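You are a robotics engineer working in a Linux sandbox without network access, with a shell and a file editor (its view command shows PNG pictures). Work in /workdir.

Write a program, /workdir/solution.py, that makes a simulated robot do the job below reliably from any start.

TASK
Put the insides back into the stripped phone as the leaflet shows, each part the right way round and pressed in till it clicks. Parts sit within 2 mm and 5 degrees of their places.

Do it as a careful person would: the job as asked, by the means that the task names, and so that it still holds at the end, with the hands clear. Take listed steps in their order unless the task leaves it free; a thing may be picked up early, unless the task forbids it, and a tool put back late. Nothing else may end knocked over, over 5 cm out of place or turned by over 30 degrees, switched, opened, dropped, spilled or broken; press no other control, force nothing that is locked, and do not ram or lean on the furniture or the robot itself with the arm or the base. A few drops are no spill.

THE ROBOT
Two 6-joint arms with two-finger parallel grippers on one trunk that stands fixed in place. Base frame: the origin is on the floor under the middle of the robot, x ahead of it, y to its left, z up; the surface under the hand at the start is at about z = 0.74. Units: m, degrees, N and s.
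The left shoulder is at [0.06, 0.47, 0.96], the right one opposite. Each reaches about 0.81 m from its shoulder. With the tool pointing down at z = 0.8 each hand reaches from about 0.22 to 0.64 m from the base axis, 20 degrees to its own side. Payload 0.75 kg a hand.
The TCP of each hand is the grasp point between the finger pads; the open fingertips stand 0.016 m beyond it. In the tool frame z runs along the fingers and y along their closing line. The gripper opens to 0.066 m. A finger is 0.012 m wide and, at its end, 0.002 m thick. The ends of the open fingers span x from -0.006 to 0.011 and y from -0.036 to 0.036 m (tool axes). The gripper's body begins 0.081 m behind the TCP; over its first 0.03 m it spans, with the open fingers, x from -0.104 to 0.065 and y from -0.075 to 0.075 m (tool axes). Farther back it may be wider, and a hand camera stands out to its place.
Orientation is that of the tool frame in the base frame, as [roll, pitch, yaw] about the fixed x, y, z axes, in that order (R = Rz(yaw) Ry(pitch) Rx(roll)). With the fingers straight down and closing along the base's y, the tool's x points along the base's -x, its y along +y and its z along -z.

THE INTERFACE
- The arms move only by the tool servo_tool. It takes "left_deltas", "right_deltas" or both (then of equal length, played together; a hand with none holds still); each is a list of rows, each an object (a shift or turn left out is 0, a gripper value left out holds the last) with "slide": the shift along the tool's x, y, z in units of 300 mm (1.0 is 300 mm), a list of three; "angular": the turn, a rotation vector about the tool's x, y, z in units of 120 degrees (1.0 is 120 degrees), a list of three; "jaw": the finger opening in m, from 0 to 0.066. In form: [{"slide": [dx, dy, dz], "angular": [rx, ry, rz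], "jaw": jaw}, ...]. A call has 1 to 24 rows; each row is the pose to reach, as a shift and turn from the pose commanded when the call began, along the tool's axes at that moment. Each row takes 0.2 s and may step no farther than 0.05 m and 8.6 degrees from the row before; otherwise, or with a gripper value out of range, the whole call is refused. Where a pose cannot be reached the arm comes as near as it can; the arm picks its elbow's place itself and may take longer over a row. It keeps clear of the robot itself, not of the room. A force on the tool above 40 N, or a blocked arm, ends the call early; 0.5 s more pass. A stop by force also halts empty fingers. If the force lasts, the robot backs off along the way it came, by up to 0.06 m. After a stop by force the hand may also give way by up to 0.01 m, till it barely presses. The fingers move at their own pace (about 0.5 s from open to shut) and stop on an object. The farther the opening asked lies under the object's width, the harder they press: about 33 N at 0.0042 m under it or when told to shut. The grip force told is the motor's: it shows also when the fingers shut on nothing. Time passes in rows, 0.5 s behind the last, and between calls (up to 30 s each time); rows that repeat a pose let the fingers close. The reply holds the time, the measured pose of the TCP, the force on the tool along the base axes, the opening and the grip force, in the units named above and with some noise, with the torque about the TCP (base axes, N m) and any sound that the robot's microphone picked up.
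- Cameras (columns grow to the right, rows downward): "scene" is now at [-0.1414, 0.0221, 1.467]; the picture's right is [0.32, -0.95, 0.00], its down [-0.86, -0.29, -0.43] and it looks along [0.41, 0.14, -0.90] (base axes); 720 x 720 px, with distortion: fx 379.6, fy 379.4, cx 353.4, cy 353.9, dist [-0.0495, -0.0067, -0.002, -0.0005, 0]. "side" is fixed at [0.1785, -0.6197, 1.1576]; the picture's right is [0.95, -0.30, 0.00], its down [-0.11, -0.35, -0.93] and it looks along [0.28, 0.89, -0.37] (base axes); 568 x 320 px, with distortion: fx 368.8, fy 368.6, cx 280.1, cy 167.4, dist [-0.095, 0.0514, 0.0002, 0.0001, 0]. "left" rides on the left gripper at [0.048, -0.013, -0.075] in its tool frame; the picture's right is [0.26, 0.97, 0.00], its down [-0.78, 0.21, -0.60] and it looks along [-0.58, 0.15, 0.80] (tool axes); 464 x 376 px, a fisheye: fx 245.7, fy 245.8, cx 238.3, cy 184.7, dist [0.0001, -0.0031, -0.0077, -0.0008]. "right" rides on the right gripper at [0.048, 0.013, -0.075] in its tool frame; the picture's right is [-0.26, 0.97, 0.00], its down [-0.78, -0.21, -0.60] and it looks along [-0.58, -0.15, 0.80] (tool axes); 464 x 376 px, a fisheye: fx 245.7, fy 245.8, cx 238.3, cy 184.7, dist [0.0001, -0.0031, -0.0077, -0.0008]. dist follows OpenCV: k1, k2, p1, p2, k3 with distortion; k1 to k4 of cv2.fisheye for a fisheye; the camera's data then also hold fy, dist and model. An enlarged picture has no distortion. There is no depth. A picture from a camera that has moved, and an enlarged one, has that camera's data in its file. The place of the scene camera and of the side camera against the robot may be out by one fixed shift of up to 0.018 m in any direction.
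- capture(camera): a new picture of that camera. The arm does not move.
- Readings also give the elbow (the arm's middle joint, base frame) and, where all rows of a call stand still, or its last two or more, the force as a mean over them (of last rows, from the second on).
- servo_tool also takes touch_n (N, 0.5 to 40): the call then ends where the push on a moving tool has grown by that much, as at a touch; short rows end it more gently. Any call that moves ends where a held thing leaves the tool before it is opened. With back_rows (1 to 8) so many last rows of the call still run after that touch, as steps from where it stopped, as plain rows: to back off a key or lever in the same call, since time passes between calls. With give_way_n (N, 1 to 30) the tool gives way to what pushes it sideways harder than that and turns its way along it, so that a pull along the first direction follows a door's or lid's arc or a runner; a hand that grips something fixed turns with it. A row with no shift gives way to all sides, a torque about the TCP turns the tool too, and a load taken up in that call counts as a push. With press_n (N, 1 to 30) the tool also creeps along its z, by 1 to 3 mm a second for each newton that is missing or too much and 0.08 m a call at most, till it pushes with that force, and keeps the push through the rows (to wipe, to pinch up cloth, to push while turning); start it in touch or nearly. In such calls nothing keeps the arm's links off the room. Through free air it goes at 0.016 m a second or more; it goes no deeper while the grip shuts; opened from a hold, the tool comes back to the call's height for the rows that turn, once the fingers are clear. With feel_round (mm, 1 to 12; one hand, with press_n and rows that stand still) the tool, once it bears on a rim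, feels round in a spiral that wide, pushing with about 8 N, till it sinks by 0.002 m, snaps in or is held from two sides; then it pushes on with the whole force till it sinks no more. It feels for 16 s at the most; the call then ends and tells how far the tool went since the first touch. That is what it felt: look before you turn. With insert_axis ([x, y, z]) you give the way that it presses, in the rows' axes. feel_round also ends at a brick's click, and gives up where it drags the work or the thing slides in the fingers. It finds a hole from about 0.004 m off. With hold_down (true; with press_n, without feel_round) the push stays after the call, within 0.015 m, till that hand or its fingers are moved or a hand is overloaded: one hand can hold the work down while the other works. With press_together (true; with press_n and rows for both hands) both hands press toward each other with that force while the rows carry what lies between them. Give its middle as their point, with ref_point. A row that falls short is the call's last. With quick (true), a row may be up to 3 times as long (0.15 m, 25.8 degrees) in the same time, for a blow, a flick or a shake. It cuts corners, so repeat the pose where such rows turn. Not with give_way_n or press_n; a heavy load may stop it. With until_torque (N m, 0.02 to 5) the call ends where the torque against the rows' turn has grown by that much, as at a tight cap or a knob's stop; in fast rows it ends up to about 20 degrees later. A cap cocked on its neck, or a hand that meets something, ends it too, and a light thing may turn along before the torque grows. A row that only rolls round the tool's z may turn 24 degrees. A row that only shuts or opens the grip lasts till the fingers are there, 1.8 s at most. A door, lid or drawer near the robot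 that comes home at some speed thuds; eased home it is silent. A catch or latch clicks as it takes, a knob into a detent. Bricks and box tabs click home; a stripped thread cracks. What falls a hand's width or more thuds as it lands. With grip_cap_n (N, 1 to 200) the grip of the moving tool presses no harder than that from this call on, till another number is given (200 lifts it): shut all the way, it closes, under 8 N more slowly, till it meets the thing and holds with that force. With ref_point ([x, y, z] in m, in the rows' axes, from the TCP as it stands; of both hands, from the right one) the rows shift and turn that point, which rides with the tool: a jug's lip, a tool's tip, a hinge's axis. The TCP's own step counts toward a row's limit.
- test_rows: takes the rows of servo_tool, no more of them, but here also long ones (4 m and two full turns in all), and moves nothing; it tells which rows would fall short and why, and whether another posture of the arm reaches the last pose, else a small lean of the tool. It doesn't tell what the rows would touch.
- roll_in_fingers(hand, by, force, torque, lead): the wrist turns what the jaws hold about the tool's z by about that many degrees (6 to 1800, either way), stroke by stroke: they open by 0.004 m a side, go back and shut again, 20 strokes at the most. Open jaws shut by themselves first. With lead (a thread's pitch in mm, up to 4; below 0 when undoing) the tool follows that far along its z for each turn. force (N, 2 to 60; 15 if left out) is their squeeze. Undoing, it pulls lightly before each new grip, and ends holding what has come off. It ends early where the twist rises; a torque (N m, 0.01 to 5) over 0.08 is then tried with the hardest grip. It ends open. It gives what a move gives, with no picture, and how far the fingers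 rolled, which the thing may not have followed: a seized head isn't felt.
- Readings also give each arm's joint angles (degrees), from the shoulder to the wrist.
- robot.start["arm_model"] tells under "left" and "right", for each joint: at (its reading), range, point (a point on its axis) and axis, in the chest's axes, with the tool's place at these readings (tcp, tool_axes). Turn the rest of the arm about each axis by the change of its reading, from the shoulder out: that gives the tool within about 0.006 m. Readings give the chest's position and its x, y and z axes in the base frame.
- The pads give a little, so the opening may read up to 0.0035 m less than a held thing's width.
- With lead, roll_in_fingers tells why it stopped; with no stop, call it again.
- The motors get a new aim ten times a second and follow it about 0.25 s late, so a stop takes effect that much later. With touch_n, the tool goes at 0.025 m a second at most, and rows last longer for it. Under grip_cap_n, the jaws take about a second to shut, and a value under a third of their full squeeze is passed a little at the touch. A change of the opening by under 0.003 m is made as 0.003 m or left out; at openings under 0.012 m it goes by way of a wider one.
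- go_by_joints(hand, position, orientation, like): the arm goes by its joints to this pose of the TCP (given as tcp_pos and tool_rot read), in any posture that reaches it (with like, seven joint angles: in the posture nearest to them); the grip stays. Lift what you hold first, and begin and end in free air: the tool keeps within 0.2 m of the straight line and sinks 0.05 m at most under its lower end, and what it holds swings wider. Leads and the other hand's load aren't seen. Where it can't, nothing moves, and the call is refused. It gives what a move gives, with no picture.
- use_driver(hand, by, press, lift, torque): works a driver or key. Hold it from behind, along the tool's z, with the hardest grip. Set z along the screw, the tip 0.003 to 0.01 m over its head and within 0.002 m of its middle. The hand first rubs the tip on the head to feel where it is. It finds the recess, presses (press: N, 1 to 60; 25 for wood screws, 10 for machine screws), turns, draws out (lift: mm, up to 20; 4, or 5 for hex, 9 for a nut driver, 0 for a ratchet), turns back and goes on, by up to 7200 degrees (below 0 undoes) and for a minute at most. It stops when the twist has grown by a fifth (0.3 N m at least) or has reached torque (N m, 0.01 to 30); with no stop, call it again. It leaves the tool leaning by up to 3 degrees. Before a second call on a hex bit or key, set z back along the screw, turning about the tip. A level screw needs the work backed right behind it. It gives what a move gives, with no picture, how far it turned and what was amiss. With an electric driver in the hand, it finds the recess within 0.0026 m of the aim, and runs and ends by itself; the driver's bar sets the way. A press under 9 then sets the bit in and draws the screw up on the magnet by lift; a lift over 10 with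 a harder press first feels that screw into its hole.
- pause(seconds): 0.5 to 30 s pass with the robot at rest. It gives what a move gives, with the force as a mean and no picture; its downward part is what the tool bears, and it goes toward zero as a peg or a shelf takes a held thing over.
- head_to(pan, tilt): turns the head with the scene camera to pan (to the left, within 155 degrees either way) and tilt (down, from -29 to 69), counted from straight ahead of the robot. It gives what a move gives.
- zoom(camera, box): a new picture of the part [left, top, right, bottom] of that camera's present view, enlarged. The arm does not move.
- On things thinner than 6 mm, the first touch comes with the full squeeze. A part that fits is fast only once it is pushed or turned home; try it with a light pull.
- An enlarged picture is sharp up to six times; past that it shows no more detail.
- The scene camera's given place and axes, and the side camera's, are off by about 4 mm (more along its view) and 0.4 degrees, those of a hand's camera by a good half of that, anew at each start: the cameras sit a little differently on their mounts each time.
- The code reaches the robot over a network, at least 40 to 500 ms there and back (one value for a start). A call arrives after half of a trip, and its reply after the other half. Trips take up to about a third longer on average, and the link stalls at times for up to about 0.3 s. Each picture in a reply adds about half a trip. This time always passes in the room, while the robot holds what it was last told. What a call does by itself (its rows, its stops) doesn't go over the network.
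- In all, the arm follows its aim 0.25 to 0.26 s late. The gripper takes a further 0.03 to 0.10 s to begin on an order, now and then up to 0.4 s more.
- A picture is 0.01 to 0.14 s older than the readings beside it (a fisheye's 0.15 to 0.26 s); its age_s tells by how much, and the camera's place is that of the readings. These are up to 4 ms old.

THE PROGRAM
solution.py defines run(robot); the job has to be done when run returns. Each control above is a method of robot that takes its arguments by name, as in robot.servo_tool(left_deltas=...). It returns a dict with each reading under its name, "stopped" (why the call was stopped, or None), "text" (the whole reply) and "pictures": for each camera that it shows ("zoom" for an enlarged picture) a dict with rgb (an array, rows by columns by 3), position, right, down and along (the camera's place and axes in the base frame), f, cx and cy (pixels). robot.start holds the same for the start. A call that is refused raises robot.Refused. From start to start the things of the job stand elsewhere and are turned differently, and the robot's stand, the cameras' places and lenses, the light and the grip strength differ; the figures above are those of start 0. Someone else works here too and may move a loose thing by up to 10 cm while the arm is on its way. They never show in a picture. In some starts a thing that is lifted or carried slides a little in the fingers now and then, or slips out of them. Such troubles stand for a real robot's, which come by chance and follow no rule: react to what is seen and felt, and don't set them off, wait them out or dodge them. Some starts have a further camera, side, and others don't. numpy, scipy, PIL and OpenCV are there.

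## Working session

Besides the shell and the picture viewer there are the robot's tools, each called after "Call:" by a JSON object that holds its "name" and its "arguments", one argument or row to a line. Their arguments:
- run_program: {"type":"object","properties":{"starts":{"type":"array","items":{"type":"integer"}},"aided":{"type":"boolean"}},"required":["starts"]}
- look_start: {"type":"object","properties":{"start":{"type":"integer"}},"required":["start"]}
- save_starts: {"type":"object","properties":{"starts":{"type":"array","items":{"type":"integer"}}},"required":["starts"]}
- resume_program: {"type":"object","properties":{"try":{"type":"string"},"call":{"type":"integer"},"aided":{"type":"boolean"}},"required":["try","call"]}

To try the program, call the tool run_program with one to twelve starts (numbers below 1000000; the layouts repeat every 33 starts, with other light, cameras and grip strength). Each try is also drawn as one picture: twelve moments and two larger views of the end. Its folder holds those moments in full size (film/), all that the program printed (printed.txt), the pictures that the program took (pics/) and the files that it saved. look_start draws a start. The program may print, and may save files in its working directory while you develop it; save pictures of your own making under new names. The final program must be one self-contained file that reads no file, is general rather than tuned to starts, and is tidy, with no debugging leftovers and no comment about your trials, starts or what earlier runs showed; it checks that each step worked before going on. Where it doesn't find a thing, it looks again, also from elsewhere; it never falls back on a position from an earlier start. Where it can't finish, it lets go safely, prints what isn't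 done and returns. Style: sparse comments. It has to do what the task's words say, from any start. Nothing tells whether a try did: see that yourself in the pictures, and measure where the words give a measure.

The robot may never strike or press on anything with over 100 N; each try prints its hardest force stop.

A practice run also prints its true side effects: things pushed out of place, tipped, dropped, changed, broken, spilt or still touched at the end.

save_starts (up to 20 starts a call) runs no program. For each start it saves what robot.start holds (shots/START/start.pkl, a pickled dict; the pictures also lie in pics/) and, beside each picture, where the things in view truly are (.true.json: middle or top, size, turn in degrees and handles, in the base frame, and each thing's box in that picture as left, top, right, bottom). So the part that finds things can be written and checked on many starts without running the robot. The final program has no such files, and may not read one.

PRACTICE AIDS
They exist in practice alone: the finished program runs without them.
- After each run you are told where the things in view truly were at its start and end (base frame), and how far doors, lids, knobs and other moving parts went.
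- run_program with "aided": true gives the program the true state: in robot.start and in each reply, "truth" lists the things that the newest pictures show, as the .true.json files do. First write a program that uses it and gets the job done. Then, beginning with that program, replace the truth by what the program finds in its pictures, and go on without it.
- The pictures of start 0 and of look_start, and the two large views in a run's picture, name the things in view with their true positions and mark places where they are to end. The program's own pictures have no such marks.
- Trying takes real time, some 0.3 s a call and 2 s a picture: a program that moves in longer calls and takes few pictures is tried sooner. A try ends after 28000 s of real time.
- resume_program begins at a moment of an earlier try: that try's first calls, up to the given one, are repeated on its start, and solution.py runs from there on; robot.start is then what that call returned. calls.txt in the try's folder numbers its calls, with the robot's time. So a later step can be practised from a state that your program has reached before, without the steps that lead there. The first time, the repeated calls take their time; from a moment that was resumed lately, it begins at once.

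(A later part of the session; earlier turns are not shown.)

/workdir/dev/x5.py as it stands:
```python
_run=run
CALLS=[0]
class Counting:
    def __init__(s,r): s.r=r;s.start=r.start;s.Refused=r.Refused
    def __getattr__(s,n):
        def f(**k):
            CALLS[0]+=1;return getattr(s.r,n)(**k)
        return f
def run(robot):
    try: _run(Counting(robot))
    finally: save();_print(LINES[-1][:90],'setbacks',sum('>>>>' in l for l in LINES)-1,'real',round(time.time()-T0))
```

```bash
cd /workdir && ls && ls src dev && cat mk.sh && wc -l src/* dev/dbg.py dev/x5.py
```

```text
__pycache__
bak
dev
mk.sh
pics
runs
sb.sh
shots
sl.sh
solution.py
src
start0
sy.sh
tmp
dev:
am.py
base0.py
dbg.py
e1.py
e10.py
e11.py
e12.py
e13.py
e14.py
e2.py
e3.py
e4.py
e5.py
e6.py
e7.py
e8.py
e9.py
logmix.py
x1.py
x2.py
x3.py
x4.py
x5.py
x_common.py

src:
a_geom.py
b_models.py
c_vision.py
c_wmodels.py
d_arm.py
e_hand.py
f_plan.py
f_survey.py
g_job.py
#!/bin/sh
cd /workdir; for f in src/*.py "$@"; do cat $f; echo; echo; done > solution.py; python3 -m py_compile solution.py
   77 src/a_geom.py
   54 src/b_models.py
  212 src/c_vision.py
  118 src/c_wmodels.py
  142 src/d_arm.py
  254 src/e_hand.py
  104 src/f_plan.py
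   90 src/f_survey.py
  248 src/g_job.py
   54 dev/dbg.py
   11 dev/x5.py
 1364 total
```

```bash
cd /workdir && cat src/a_geom.py src/b_models.py src/c_vision.py
```

```text
"""Refits the thirteen parts of a stripped phone in the leaflet's order.

Lengths are in mm and poses are 4 x 4 matrices.  The arms' readings are too coarse for the pockets,
so every grasp and every placing is aimed by fitting edge models to enlarged hand-camera pictures.
"""
import itertools
from contextlib import suppress

import cv2
import numpy as np
from scipy.spatial.transform import Rotation

inv = np.linalg.inv
norm = np.linalg.norm


def pose(p=(0, 0, 0), R=None):
    T = np.eye(4)
    T[:3, 3] = p
    if R is not None:
        T[:3, :3] = R
    return T


def rot(v):
    return cv2.Rodrigues(np.array(v, float))[0]


def rotvec(R):
    return Rotation.from_matrix(R[:3, :3]).as_rotvec()


def flat(x=0.0, y=0.0, z=0.0, yaw=0.0):
    return pose((x, y, z), rot((0, 0, np.radians(yaw))))


def yaw_of(T):
    return np.degrees(np.arctan2(T[1, 0] - T[0, 1], T[0, 0] + T[1, 1]))


def tilt_of(T):
    return np.degrees(np.arccos(np.clip(T[2, 2], -1, 1)))


def apply(T, P):
    return np.asarray(P, float) @ T[:3, :3].T + T[:3, 3]


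def twist(T):
    return np.r_[T[:3, 3], rotvec(T)]


def untwist(d):
    return pose(d[:3], rot(d[3:]))


def miss(T, U, point=(0, 0, 0)):
    """The shift of a point and the turn, in degrees, that lead from pose U to pose T."""
    return np.r_[apply(T, point) - apply(U, point), np.degrees(rotvec(T @ inv(U)))]


def levelled(T, z=None):
    return flat(*T[:2, 3], T[2, 3] if z is None else z, yaw_of(T))


def near(T, U, distance, angle):
    return norm((T - U)[:2, 3]) < distance and norm(miss(T, U)[3:]) < angle


def wrap(angle):
    return (angle + 180) % 360 - 180


def corners(w, h, z=0.0):
    return np.array([(a * w / 2, b * h / 2, z) for a, b in ((-1, -1), (1, -1), (1, 1), (-1, 1))])


ORANGE, GOLD, BLACK, GLASS = (230, 125, 40), (200, 160, 50), (45, 42, 45), (55, 55, 110)
STEEL, GREY, WHITE = (175, 170, 180), (130, 128, 132), (205, 198, 198)


def plug(y, w, h, z):
    return [(0, y, w, h, 0, z, z, ORANGE), (0, y, 0.61 * w, 0.65 * h, 0, z + 0.15, z + 0.2, GOLD)]


def grille(y, w, count, z):
    return [(0, y + 1.81 * i, w, 0.86, 0, z, z, GREY) for i in range(count)]


def camera_module(w, h, top, colour, lens):
    return [(0, 0, w, h, 1, 0.25, top - 1.15, colour), (0, 2, lens, lens, lens, top - 0.65, top - 0.3, BLACK),
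            (0, 2, 0.567 * lens, 0.567 * lens, lens, top + 0.15, top + 0.15, GLASS)
            ] + plug(2 - h / 2, 0.69 * w, 3.27, top - 0.85)


# Each part is a stack of slabs (x, y, width, length, corner radius, foot, top, colour), its body first.
SHAPES = {
    "main board": [(0, 0, 34, 46, 1, 1.1, 1.95, (40, 110, 65)), (-4, -12, 18, 11, 0.3, 3.4, 3.5, STEEL),
                   (3, 8, 14, 14, 0.3, 2.1, 3.35, BLACK), (12.5, -12, 3, 11, 0, 3.5, 3.5, GOLD),
                   (-11, 17, 7, 3, 0, 3.5, 3.5, GOLD)],
    "charging board": [(0, 0, 11, 54, 1, 1.1, 1.85, (45, 80, 150)), (0, -17, 5, 5, 0.3, 2.25, 3.15, BLACK),
                       (1.5, 0, 8, 9, 0.3, 3.25, 3.3, STEEL), (-2, 18, 3, 9, 0, 3.3, 3.3, GOLD)],
    "earpiece": [(0, 0, 9, 22, 1, 0.4, 4.45, BLACK)] + plug(8.2, 6.2, 4.4, 4.65) + grille(-8, 5.35, 6, 4.6),
    "front camera": camera_module(9, 16, 5, (170, 50, 40), 7.3),
    "main camera": camera_module(15, 18, 7, (150, 145, 155), 11.33),
    "wide camera": camera_module(13, 18, 6.5, (170, 135, 40), 10.5),
    "zoom camera": camera_module(12, 18, 6.5, WHITE, 9.7),
    "loudspeaker": [(0, 0, 13, 34, 1, 0.6, 3.35, BLACK)] + plug(14.15, 9, 4.4, 3.6) + grille(-14.1, 7.8, 10, 3.55),
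    "vibration motor": [(0, 0, 13, 24, 1, 0.25, 3.2, WHITE)] + plug(-9.2, 8.95, 4.35, 3.45),
    "battery": [(0, 0, 67.8, 57.8, 2, 0.8, 3.7, BLACK), (-28, 0, 10, 56, 1, 4.25, 4.3, (230, 190, 40))],
    "board shield": [(0, 0, 32, 44, 1.5, 0.9, 1.3, STEEL), (-7, -10, 12, 18, 1, 1.5, 1.5, BLACK)],
    "speaker cover": [(0, 0, 25, 56, 2, 0.9, 1.25, GREY), (6, -17, 8, 14, 1, 1.4, 1.4, GOLD)],
    "charging coil": [(0, 0, 46, 46, 5, 0.2, 1.0, BLACK), (0, 0, 40.85, 40.85, 41, 1.15, 1.15, ORANGE),
                      (0, 0, 20.9, 20.9, 21, 1.2, 1.2, BLACK), (-19, -17, 6, 8, 0, 1.15, 1.15, ORANGE)],
}

# The leaflet's order, and each part's place in the phone's frame.
PLACES = {
    "main board": (-45, -9.5), "charging board": (67, 0), "front camera": (-68.5, -22), "earpiece": (-68.5, 1),
    "main camera": (-65, 24.5), "wide camera": (-49, 24.5), "zoom camera": (-34.5, 24.5),
    "vibration motor": (53, 19), "loudspeaker": (53, -15), "battery": (9.5, 0),
    "charging coil": (9.5, 0), "speaker cover": (60, 0), "board shield": (-45, -9.5),
}
COVERS = {"charging coil": 7.3, "speaker cover": 6.6, "board shield": 6.6}
FLOOR, RIBS, RIM = 3.0, 4.8, 7.5
MAT, PLATE, PEDESTAL = -20.0, -15.3, -7.0
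REST_SIZES = ((150, 250), (150, 180))
DECK = (380, 1500, 838)  # the plate that bears the arms, in the base frame
LET_GO = 3.0
DROP = 3.1
HEADROOM = 1.3
class Edges:
    """Points along a model's edges, with the colour step expected from inside to outside.

    `side` is 1 where a point shows only if the wall over it faces the camera, -1 where it shows only
    if the wall under it faces away, and 0 where it always shows.
    """

    def __init__(self, point, along, out, step, side):
        self.point, self.along, self.out, self.step, self.side = point, along, out, step, side

    def fields(self):
        return self.point, self.along, self.out, self.step, self.side

    def __len__(self):
        return len(self.point)

    def __getitem__(self, keep):
        return Edges(*(a[keep] for a in self.fields()))

    def moved(self, T):
        R = T[:3, :3]
        return Edges(apply(T, self.point), self.along @ R.T, self.out @ R.T, self.step, self.side)

    @staticmethod
    def join(many):
        return Edges(*(np.concatenate(a) for a in zip(*(e.fields() for e in many))))

    @staticmethod
    def round(slab, z, spacing, step=(0, 0, 0), side=0):
        x, y, w, h, r = slab[:5]
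        if r >= w / 2:
            n = max(12, int(np.pi * round(w) / spacing))
            a = np.arange(n) * 2 * np.pi / n
            out = np.c_[np.cos(a), np.sin(a), 0 * a]
            point = out * w / 2
        else:
            point, out = [], []
            for nx, ny in ((1, 0), (0, 1), (-1, 0), (0, -1)):
                length = (h if nx else w) - 2 * max(r, 0.3)
                n = max(2, int(round(length) / spacing))
                for t in ((np.arange(n) + 0.5) / n - 0.5) * length:
                    point.append((nx * w / 2 - ny * t, ny * h / 2 + nx * t, 0))
                    out.append((nx, ny, 0))
            point, out = np.array(point), np.array(out, float)
        return Edges(point + (x, y, z), np.cross((0, 0, 1), out), out,
                     np.tile(np.array(step, float), (len(out), 1)), np.full(len(out), side))


def tint(change):
    """A relative change of colour, with its brightness, which gloss and shade upset, counting less."""
    return change - 0.7 * change.mean(-1, keepdims=True)


def hidden_by(box, T, points, eye):
    """Which points the box (low corner, high corner) at pose T hides from the eye."""
    back = inv(T)
    p = apply(back, points)
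    d = apply(back, eye) - p
    d[np.abs(d) < 1e-9] = 1e-9
    a, b = (np.array(box[0]) - p) / d, (np.array(box[1]) - p) / d
    near, far = np.minimum(a, b).max(1), np.maximum(a, b).min(1)
    return (near < far) & (far > 0)


class View:
    """An enlarged, undistorted picture; `free` marks the pixels that no finger covers."""

    def __init__(self, picture):
        self.rgb = np.asarray(picture["rgb"])
        self.f, self.centre = picture["f"], np.array([picture["cx"], picture["cy"]])
        self.image = cv2.GaussianBlur(self.rgb.astype(np.float32), (0, 0), 0.7)
        self.free = np.ones(self.rgb.shape[:2], np.uint8)

    def pixels(self, P):
        return self.f * P[..., :2] / np.maximum(P[..., 2:], 1.0) + self.centre

    def cover(self, P, margin):
        hull = cv2.convexHull(np.clip(self.pixels(P), -2e4, 2e4).round().astype(np.int32))
        cv2.fillConvexPoly(self.free, hull, 0)
        cv2.polylines(self.free, [hull], True, 0, 2 * int(margin) + 1)

    def shows(self, uv):
        rows, cols = self.free.shape
        u, v = uv.round().astype(int).T
        inside = (u > 3) & (v > 3) & (u < cols - 4) & (v < rows - 4)
        return inside & (self.free[np.clip(v, 0, rows - 1), np.clip(u, 0, cols - 1)] > 0)


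class Scan:
    """The picture's colour steps across each visible edge point, within `reach` mm of it."""

    def __init__(self, view, edges, T, reach):
        P = apply(T, edges.point)
        keep = view.shows(view.pixels(P)) & (P[:, 2] > 10)
        keep &= edges.side * ((edges.out @ T[:3, :3].T) * P).sum(1) <= 0
        self.view, self.index, self.edges = view, np.flatnonzero(keep), edges[keep]
        if not len(self.index):
            return
        e = self.edges.moved(T)
        self.uv = view.pixels(e.point)
        t = view.pixels(e.point + 0.1 * e.along) - self.uv
        t /= norm(t, axis=1, keepdims=True) + 1e-12
        n = t[:, ::-1] * (1, -1)
        self.normal = n * np.sign(((view.pixels(e.point + 0.1 * e.out) - self.uv) * n).sum(1))[:, None]
        self.scale = view.f / np.median(e.point[:, 2])
        self.half = int(reach * self.scale) + 3
        across = np.arange(-self.half - 1, self.half + 2)
        grid = self.uv[:, None] + self.normal[:, None] * across[None, :, None]
        colour = sum(cv2.remap(view.image, (grid + k * t[:, None]).astype(np.float32), None, cv2.INTER_CUBIC,
                               borderMode=cv2.BORDER_REPLICATE) for k in (-1.6, 0, 1.6)) / 3
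        slope = (colour[:, 2:] - colour[:, :-2]) / 2
        size = norm(slope, axis=2)
        change = tint(slope / (colour[:, 1:-1] + 25))
        agrees = (change * e.step[:, None]).sum(2) >= 0.1 * norm(change, axis=2) * norm(e.step, axis=1)[:, None]
        agrees &= view.shows(grid[:, 1:-1].reshape(-1, 2)).reshape(size.shape)
        a, b, c = size[:, :-2], size[:, 1:-1], size[:, 2:]
        peak = np.where((b > a) & (b >= c) & agrees[:, 1:-1] & (b > 1.5), b, 0)
        best = np.argsort(-peak, axis=1)[:, :6]
        offset = across[2:-2] + np.clip(0.5 * (a - c) / np.minimum(a - 2 * b + c, -1e-6), -0.5, 0.5)
        self.offset = np.take_along_axis(offset, best, 1)
        strength = np.take_along_axis(peak, best, 1)
        self.strength = strength ** 2 / (strength ** 2 + 25) * (strength / (strength[:, :1] + 1e-6)) ** 0.5

    def shift(self, T):
        """How far each point has moved across its edge (px) at pose T, and the Jacobian of that."""
        P = apply(T, self.edges.point)
        g = np.c_[self.normal, -(self.normal * P[:, :2]).sum(1) / P[:, 2]] * (self.view.f / P[:, 2:]) @ T[:3, :3]
        return ((self.view.pixels(P) - self.uv) * self.normal).sum(1), np.c_[g, np.cross(self.edges.point, g)]

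    def nearest(self, shift, sigma):
        gap = self.offset - shift[:, None]
        weight = self.strength * np.exp(-0.5 * (gap / max(sigma * self.scale, 0.8)) ** 2)
        k = weight.argmax(1)[:, None]
        return np.take_along_axis(gap, k, 1)[:, 0], np.take_along_axis(weight, k, 1)[:, 0]


class Fit:
    """The pose of an edge model in the camera.

    `slack` says how far (mm, degrees) it may be expected to lie from T along its own axes.
    """

    def __init__(self, views, edges, T, reach, slack):
        prior, hold = T, np.diag(np.r_[slack[:3], np.radians(slack[3:])] ** -2.0)
        self.T, self.quality, self.info = T, 0.0, 0 * hold
        while True:
            scans = [s for s in (Scan(v, edges, T, reach) for v in views) if len(s.index)]
            if not scans:
                return
            last = reach <= 0.5
            for sigma in np.geomspace(reach / 2, 0.07 if last else reach / 7, 6):
                info, pull = hold.copy(), hold @ twist(inv(T) @ prior)
                for scan in scans:
                    shift, J = scan.shift(T)
                    gap, weight = scan.nearest(shift, sigma)
                    weight /= (0.7 + 0.08 * scan.scale) ** 2 + 4 * ((sigma - 0.07) * scan.scale) ** 2
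                    info += J.T @ (J * weight[:, None])
                    pull += J.T @ (gap * weight)
                T = T @ untwist(np.linalg.solve(info, pull))
            if last:
                break
            reach = max(reach / 2.5, 0.5)
        weight = np.concatenate([scan.nearest(scan.shift(T)[0], 0.12)[1] for scan in scans])
        self.T, self.quality, self.info = T, np.tanh(3 * weight).sum() / (len(weight) + 10), info - hold


def candidates(view, edges, T, radius, turn, cell, scales, count):
    """Likely poses of a model in the camera, within `radius` mm of T in its plane.

    `turn` is a list of turns to try, or the widest turn, in degrees.
    """
    level, eye = np.median(edges.point[:, 2]), inv(T)[:3, 3]
    size = int(1.25 * norm(edges.point[:, :2], axis=1).max() / cell) + 4
    half = size + int(radius / cell) + 1
    K = np.array([[view.f, 0, view.centre[0]], [0, view.f, view.centre[1]], [0, 0, 1]])
    H = K @ np.c_[cell * T[:3, :2], apply(T, (-half * cell, -half * cell, level))]
    blurred = cv2.GaussianBlur(view.image, (0, 0), 0.4 * cell * view.f / norm(eye))
    top, free = (cv2.warpPerspective(a, H, (2 * half + 1,) * 2, flags=cv2.WARP_INVERSE_MAP | cv2.INTER_LINEAR)
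                 for a in (blurred, view.free))
    slope = cv2.Sobel(top, -1, 1, 0) + 1j * cv2.Sobel(top, -1, 0, 1)
    slope = tint(slope / (top + 25))
    slope *= cv2.erode(free, np.ones((5, 5)))[..., None] / np.hypot(norm(slope, axis=2, keepdims=True), 0.25)
    doubled = np.dstack([slope, (slope ** 2).sum(2)]).astype(np.complex64)
    planes = [cv2.GaussianBlur(a, (0, 0), 0.6) for a in (doubled.real, doubled.imag)]
    stride = np.degrees(2.4 / size)
    if np.isscalar(turn):
        turn = stride * np.arange(-round(turn / stride), round(turn / stride) + 1)
    found = []
    for yaw in turn:
        e = edges.moved(flat(yaw=yaw))
        e = e[e.side * (e.out * (e.point - eye)).sum(1) <= 0]
        at = e.point + (eye - e.point) * ((level - e.point[:, 2]) / (eye[2] - e.point[:, 2]))[:, None]
        out = e.out[:, :1] + 1j * e.out[:, 1:2]
        value = np.c_[e.step / (norm(e.step, axis=1, keepdims=True) + 1e-9) * out, out ** 2]
        for scale in scales:
            stencil = np.zeros((2 * size + 1, 2 * size + 1, 4), np.complex64)
            u, v = np.clip(np.round(at[:, :2] * scale / cell).astype(int) + size, 0, 2 * size).T
            np.add.at(stencil, (v, u), value / len(e))
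            match = sum(cv2.matchTemplate(a, b.copy(), cv2.TM_CCORR)
                        for a, b in zip(planes, (stencil.real, stencil.imag)))
            v, u = np.nonzero(match == cv2.dilate(match, np.ones((5, 5))))
            for k in np.argsort(-match[v, u])[:count]:
                found.append((match[v[k], u[k]], *(np.array([u[k], v[k]]) + size - half) * cell, yaw, scale))
    best = []
    for c in sorted(found, reverse=True):
        if len(best) < count and all(np.hypot(c[1] - b[1], c[2] - b[2]) > 3 * cell or abs(wrap(c[3] - b[3])) > 3 * stride
                                     for b in best):
            best.append(c)
    poses = [T @ flat(x, y, level, yaw) for _, x, y, yaw, _ in best]
    return [pose(P[:3, 3] / b[4], P[:3, :3]) @ flat(z=-level) for P, b in zip(poses, best)]
```

```bash
cd /workdir && cat src/c_wmodels.py src/d_arm.py
```

```text
def score(fit):
    return fit.score


class Model:
    """A thing's edges, the boxes (low corner, high corner) that it fills, and its patches of colour."""

    def __init__(self, edges, boxes=(), patches=()):
        self.edges, self.boxes, self.patches = Edges.join(edges), boxes, patches
        self.radius = norm(self.edges.point[:, :2], axis=1).max()

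    def hidden(self, points, T, others):
        eye, hidden = inv(T)[:3, 3], np.zeros(len(points), bool)
        for model, at in [(self, T), *others]:
            for box in model.boxes:
                hidden |= hidden_by(box, inv(T) @ at, points, eye)
        return hidden

    def visible(self, T, others=()):
        return self.edges[~self.hidden(self.edges.point, T, others)]

    def colours(self, view, T):
        for points, colour in self.patches:
            uv = view.pixels(apply(T, points[~self.hidden(points, T, ())]))
            u, v = uv[view.shows(uv)].round().astype(int).T
            if len(u):
                yield np.median(view.rgb[v, u], axis=0), colour

    def likeness(self, view, T):
        """How well the patches' colours agree with the picture, whatever the light: from 0 to 1."""
        off = np.array([np.log((seen + 25) / np.add(colour, 25)) for seen, colour in self.colours(view, T)])
        if len(off) < 2:
            return 0.5 if self.patches else 1.0
        off -= off.mean(0)
        off -= 0.5 * off.mean(1, keepdims=True)
        return 1 / (1 + (off ** 2).mean() / 0.06)

    def find(self, views, T, radius, turn=8, others=(), scales=(1.0,), slack=(10, 0.1), count=4):
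        """The best fit within `radius` mm of T; `slack` is how loosely its height and tilt are held."""
        cell = max(self.radius / 40, 0.5, norm(T[:3, 3]) / views[0].f)
        starts = [(T, 0.5), (T, 1.2), (T, min(radius, 3))]
        if radius > 3:
            found = candidates(views[0], self.visible(T, others), T, radius, turn, cell, scales, count)
            starts = starts[1:2] + [(S, 2.4 * cell) for S in found]
        fits = [Fit(views, self.visible(S, others), S, reach, (10, 10, *slack, slack[1], 10)) for S, reach in starts]
        for fit in fits:
            fit.score = fit.quality * self.likeness(views[0], fit.T)
        return max(fits, key=score)


def outside(slab, points):
    """How far points lie outside a slab's outline."""
    r = min(slab[4], slab[2] / 2)
    d = np.abs(points[:, :2] - slab[:2]) - np.divide(slab[2:4], 2) + r
    return norm(np.maximum(d, 0), axis=1) + np.minimum(d.max(1), 0) - r


def part_model(name):
    slabs = SHAPES[name]
    spacing = np.clip(max(slabs[0][2:4]) / 45, 0.5, 1)
    grid = np.mgrid[-8:9, -8:9, :1].reshape(3, -1).T / 18
    edges, boxes, patches = [], [], []
    for i, slab in enumerate(slabs):
        x, y, w, h, r, foot, top, colour = slab
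        under = [s for s in slabs[:i] if np.all(2 * np.abs(np.subtract(s[:2], (x, y))) + (w, h) <= s[2:4])]
        step = tint(np.log(np.add(under[-1][7], 25) / np.add(colour, 25))) if under else (0, 0, 0)
        edges += [Edges.round(slab, foot, spacing, step, 1), Edges.round(slab, top, spacing, step, -1)]
        half = np.array([w, h]) / 2 - 0.3 * min(r, w / 2) - 0.05
        if top - foot > 0.5:
            edges.append(Edges.round(slab, top + (0.3 if top - foot > 2 else -0.2), spacing, side=1))
        if top - foot > 0.5 or i == 0:
            boxes.append(((*((x, y) - half), foot), (*((x, y) + half), top - 0.05)))
        points = grid * (w, h, 0) + (x, y, top)
        depth = np.min([-outside(slab, points)] + [outside(s, points) for s in slabs[i + 1:]], axis=0)
        if depth.max() > 0.9:
            patches.append((points[depth > min(0.6 * depth.max(), 1.5)], colour))
    return Model(edges, boxes, patches)


def phone_model(holder):
    """The frame has a little play in its holder, so the holder helps only to find it."""
    edges = [Edges.round((*at, *np.add(SHAPES[name][0][2:4], 0.75), 0), RIBS, 1, (1, 1, 1))
             for name, at in PLACES.items() if name not in COVERS]
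    edges += [Edges.round((0, 0, 147.86, 68.86, 4), z, 1, (-2, 1, 0), side) for z, side in ((RIM, 1), (RIBS, -1))]
    edges += [Edges.round((0, 0, 152, 74, 6), RIM, 1, (1, -1.3, 0))]
    if holder:
        edges += [Edges.round((0, 0, 189.5, 111.6, 6), -0.5, 3)]
        for a in (-1, 1):
            edges += [Edges.round((55 * a, 44.2 * b, 23.8, 11.4, 1), 5, 1, (-1, 0, 0.3)) for b in (-1, 1)]
            edges += [Edges.round((83 * a, 0, 11.8, 39.9, 1), 5, 1, (-1, 0, 0.3)),
                      Edges.round((107.4 * a, 0, 9.2, 9.2, 9), -14, 1, (-1, -1, -1))]
    return Model(edges, [((-75.9, -36.9, 0), (75.9, -34.6, 7.4)), ((-75.9, 34.6, 0), (75.9, 36.9, 7.4)),
                         ((-75.9, -36.9, 0), (-74.1, 36.9, 7.4)), ((74.1, -36.9, 0), (75.9, 36.9, 7.4)),
                         ((-94, -54, -20), (94, 54, -1))])


def finger(side, opening, up):
    """A finger's section at a height over its tip: inner near, inner far, outer far and outer near corner."""
    inner, outer = opening / 2 - 0.09 + 0.097 * up, opening / 2 + 1.58 + 0.464 * up
    near, far = -5 - 0.185 * up, 5 + 0.353 * up
    return np.array([(near, inner, up), (far, inner, up), (far, outer, up), (near, outer, up)]) * (1, side, 1)


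def finger_edges(opening):
    edges = []
    for s in (-1, 1):
        low, high, inward = finger(s, opening, 0), finger(s, opening, 22), (0, -s, 0.097)
        for a, b, out, side, n in ((low[3], high[3], (-1, s, 0), 0, 22), (low[0], low[3], (-1, 0, -1), 0, 3),
                                   (low[0], low[1], inward, 1, 16), (low[1], high[1], inward, 1, 22),
                                   (low[0], high[0], inward, -1, 22)):
            edges.append(Edges(np.linspace(a, b, n + 2)[1:-1], np.tile((b - a) / norm(b - a), (n, 1)),
                               np.tile(np.array(out, float), (n, 1)), np.ones((n, 3)), np.full(n, side)))
    return Edges.join(edges)


PARTS = {name: part_model(name) for name in PLACES}
PHONE, FRAME = phone_model(True), phone_model(False)
RESTS = [Model([Edges.round((0, 0, *size, 8), 0, 2.5, (-1, -1, -1))]) for size in REST_SIZES]
TIP = pose((4, 0, 16), np.diag([-1.0, 1, -1]))
JOINTS = [0, 1, 3, 4, 5, 6]
BAND = np.radians([0.15, 0.85, 0.25, 0.13, 0.17, 0.18])
MARGIN = np.radians([1.5, 0.3, 1.5, 1.5, 1.5, 1.5])
STIFFNESS = 1000 * np.array([250, 220, 330, 80, 125, 40])  # N mm per radian


class Setback(Exception):
    """A step didn't work."""


def turn(axis, u, v):
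    return np.arctan2(axis @ np.cross(u, v), u @ v - (axis @ u) * (axis @ v))


class Chain:
    """An arm's kinematics, out to the tip frame: between the fingertips, z up the fingers, y across."""

    def __init__(self, model, chest):
        self.at, self.range = np.radians(model["at"])[JOINTS], np.radians(model["range"])[JOINTS]
        self.point = apply(chest, 1000 * np.array(model["point"])[JOINTS])
        self.axis = np.array(model["axis"])[JOINTS] @ chest[:3, :3].T
        self.axis /= norm(self.axis, axis=1, keepdims=True)
        axes = Rotation.from_matrix(np.transpose(model["tool_axes"])).as_matrix()
        self.home = chest @ pose(1000 * np.array(model["tcp"]), axes) @ TIP
        self.shoulder, self.wrist = self.point[1], apply(inv(self.home), self.point[4])
        self.length = norm(self.point[2] - self.shoulder) + norm(self.point[4] - self.point[2])

    def links(self, q):
        T, axes, points = np.eye(4), [], []
        for axis, point, angle in zip(self.axis, self.point, q - self.at):
            axes.append(T[:3, :3] @ axis)
            points.append(apply(T, point))
            R = rot(axis * angle)
            T = T @ pose(point - R @ point, R)
        return T @ self.home, np.array(axes), np.array(points)

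    def solve(self, T, offsets=0.0):
        """Joint angles for a tip pose, or None where it is out of reach."""
        a, upper, fore = self.axis, self.point[2] - self.shoulder, self.point[4] - self.point[2]
        w = apply(T, self.wrist) - self.shoulder
        bend = (w @ w - upper @ upper - fore @ fore) / (2 * norm(upper) * norm(fore))
        if abs(bend) > 0.975:
            return None
        d = np.zeros(6)
        d[0] = turn(a[0], upper + fore, w)
        d[2] = np.arccos(bend) - turn(a[2], upper, fore)
        d[1] = turn(a[1], upper + rot(a[2] * d[2]) @ fore, rot(-a[0] * d[0]) @ w)
        R = (rot(a[0] * d[0]) @ rot(a[1] * d[1]) @ rot(a[2] * d[2])).T @ T[:3, :3] @ self.home[:3, :3].T
        d[4] = np.arccos(np.clip(a[3] @ R @ a[5], -1, 1)) - turn(a[4], a[3], a[5])
        d[3] = turn(a[3], rot(a[4] * d[4]) @ a[5], R @ a[5])
        d[5] = turn(a[5], a[4], (rot(a[3] * d[3]) @ rot(a[4] * d[4])).T @ R @ a[4])
        q = np.radians(wrap(np.degrees(self.at + d - offsets)))
        return q if np.all((q > self.range[:, 0] + MARGIN) & (q < self.range[:, 1] - MARGIN)) else None


class Arm(Chain):
    """Drives the readings to a pose, allowing for the band within which each joint sticks."""

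    def __init__(self, robot, hand):
        start = robot.start
        super().__init__(start["arm_model"][hand],
                         pose(1000 * np.array(start["chest position"]), np.transpose(start["chest axes"])))
        self.robot, self.hand = robot, hand
        self.sag, self.band = np.radians([0, 1.2, 0.25, 0, 0.05, 0]), BAND
        self.extra, self.clicks = np.zeros(6), 0
        self.read(start)
        self.aim = self.q - self.sag

    def read(self, reply):
        def value(name):
            return np.array(reply[f"{self.hand}_{name}"], float)

        self.reply, self.angles, self.force = reply, value("joint angles"), value("ft_force")
        self.clicks += any(line.startswith("heard") and ("snap" in line or "click" in line)
                           for line in reply.get("text", "").splitlines())
        self.still = False
        self.width, self.squeeze = 1000 * value("gripper_width"), value("gripper_force")
        tcp = pose(1000 * value("tcp_pos"), Rotation.from_euler("xyz", value("tool_rot"), degrees=True).as_matrix())
        q = np.radians(self.angles[JOINTS])
        T, axes, points = self.links(q)
        T = T @ inv(TIP)
        J = np.vstack([np.cross(axes, T[:3, 3] - points).T, np.degrees(axes.T), np.degrees(np.eye(6))])
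        off = np.r_[(tcp - T)[:3, 3], np.degrees(rotvec(tcp @ inv(T))), np.zeros(6)]
        self.q = q + np.linalg.lstsq(J, off, rcond=None)[0]
        self.tip = self.links(self.q)[0]

    def command(self, aim, wanted):
        T, before = self.links(aim)[0] @ inv(TIP), self.q
        like = self.angles.copy()
        like[JOINTS] = np.degrees(aim)
        try:
            self.read(self.robot.go_by_joints(
                hand=self.hand, position=(T[:3, 3] / 1000).tolist(), like=like.tolist(),
                orientation=Rotation.from_matrix(T[:3, :3]).as_euler("xyz", degrees=True).round(4).tolist()))
        except self.robot.Refused as refusal:
            raise Setback(str(refusal)) from refusal
        if self.reply["stopped"]:
            self.aim = self.q
            raise Setback(self.reply["stopped"])
        self.aim, moved, way = aim, self.q - before, np.sign(wanted)
        slid = moved * way > np.radians([0.015, 0.08, 0.06, 0.06, 0.06, 0.08])
        self.extra = np.where(slid, 0, np.clip(self.extra * way, 0, 0.007) + 0.3 * BAND) * way
        if np.abs(moved).max() < 0.1:
            off = (self.q - aim - self.sag + way * self.band) * slid
            self.sag += 0.3 * off
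            self.band = np.clip(self.band - 0.2 * way * off, 0.5 * BAND, 2 * BAND)

    def step(self, change):
        """Moves the joints by `change`, holding the idle ones in the middle of their bands."""
        way, centred = np.sign(change), self.q + change - self.sag
        aim = centred + way * (self.band + np.maximum(self.extra * way, 0))
        if not change[1::2].any():
            # A command that keeps the last one's orientation lands with much less scatter.
            keep = self.links(self.aim)[0]
            if np.any(np.abs(self.turned(centred, keep) - centred) > np.radians([1, 0.35, 1, 0.12, 1, 0.2])):
                keep = self.links(centred)[0]
            aim = self.turned(aim, keep)
        self.command(aim, change)

    def turned(self, q, T):
        q = q.copy()
        for _ in range(3):
            now, axes, _ = self.links(q)
            q[1::2] += np.linalg.solve(axes[1::2].T, rotvec(T @ inv(now)))
        return q

    def nudge(self, T, within, point=(0, 0, 0)):
        """One step toward T by the joints that are worth unsticking for it."""
        _, axes, points = self.links(self.q)
        J = np.vstack([np.cross(axes, apply(self.tip, point) - points).T, np.degrees(axes.T)]) / np.c_[within]
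        error = miss(T, self.tip, point) / within
        best, lowest = None, np.inf
        for code in range(1, 64):
            free = (code >> np.arange(6)) & 1 > 0
            change = np.zeros(6)
            change[free] = np.linalg.lstsq(J[:, free], error, rcond=None)[0]
            left = np.abs(J @ change - error)
            cost = 0.3 * left @ left + 30 * max(left.max() - 0.85, 0) + 0.1 * free.sum() + free[1::2].any() + free[1]
            if cost < lowest:
                best, lowest = change, cost
        self.step(best)
```

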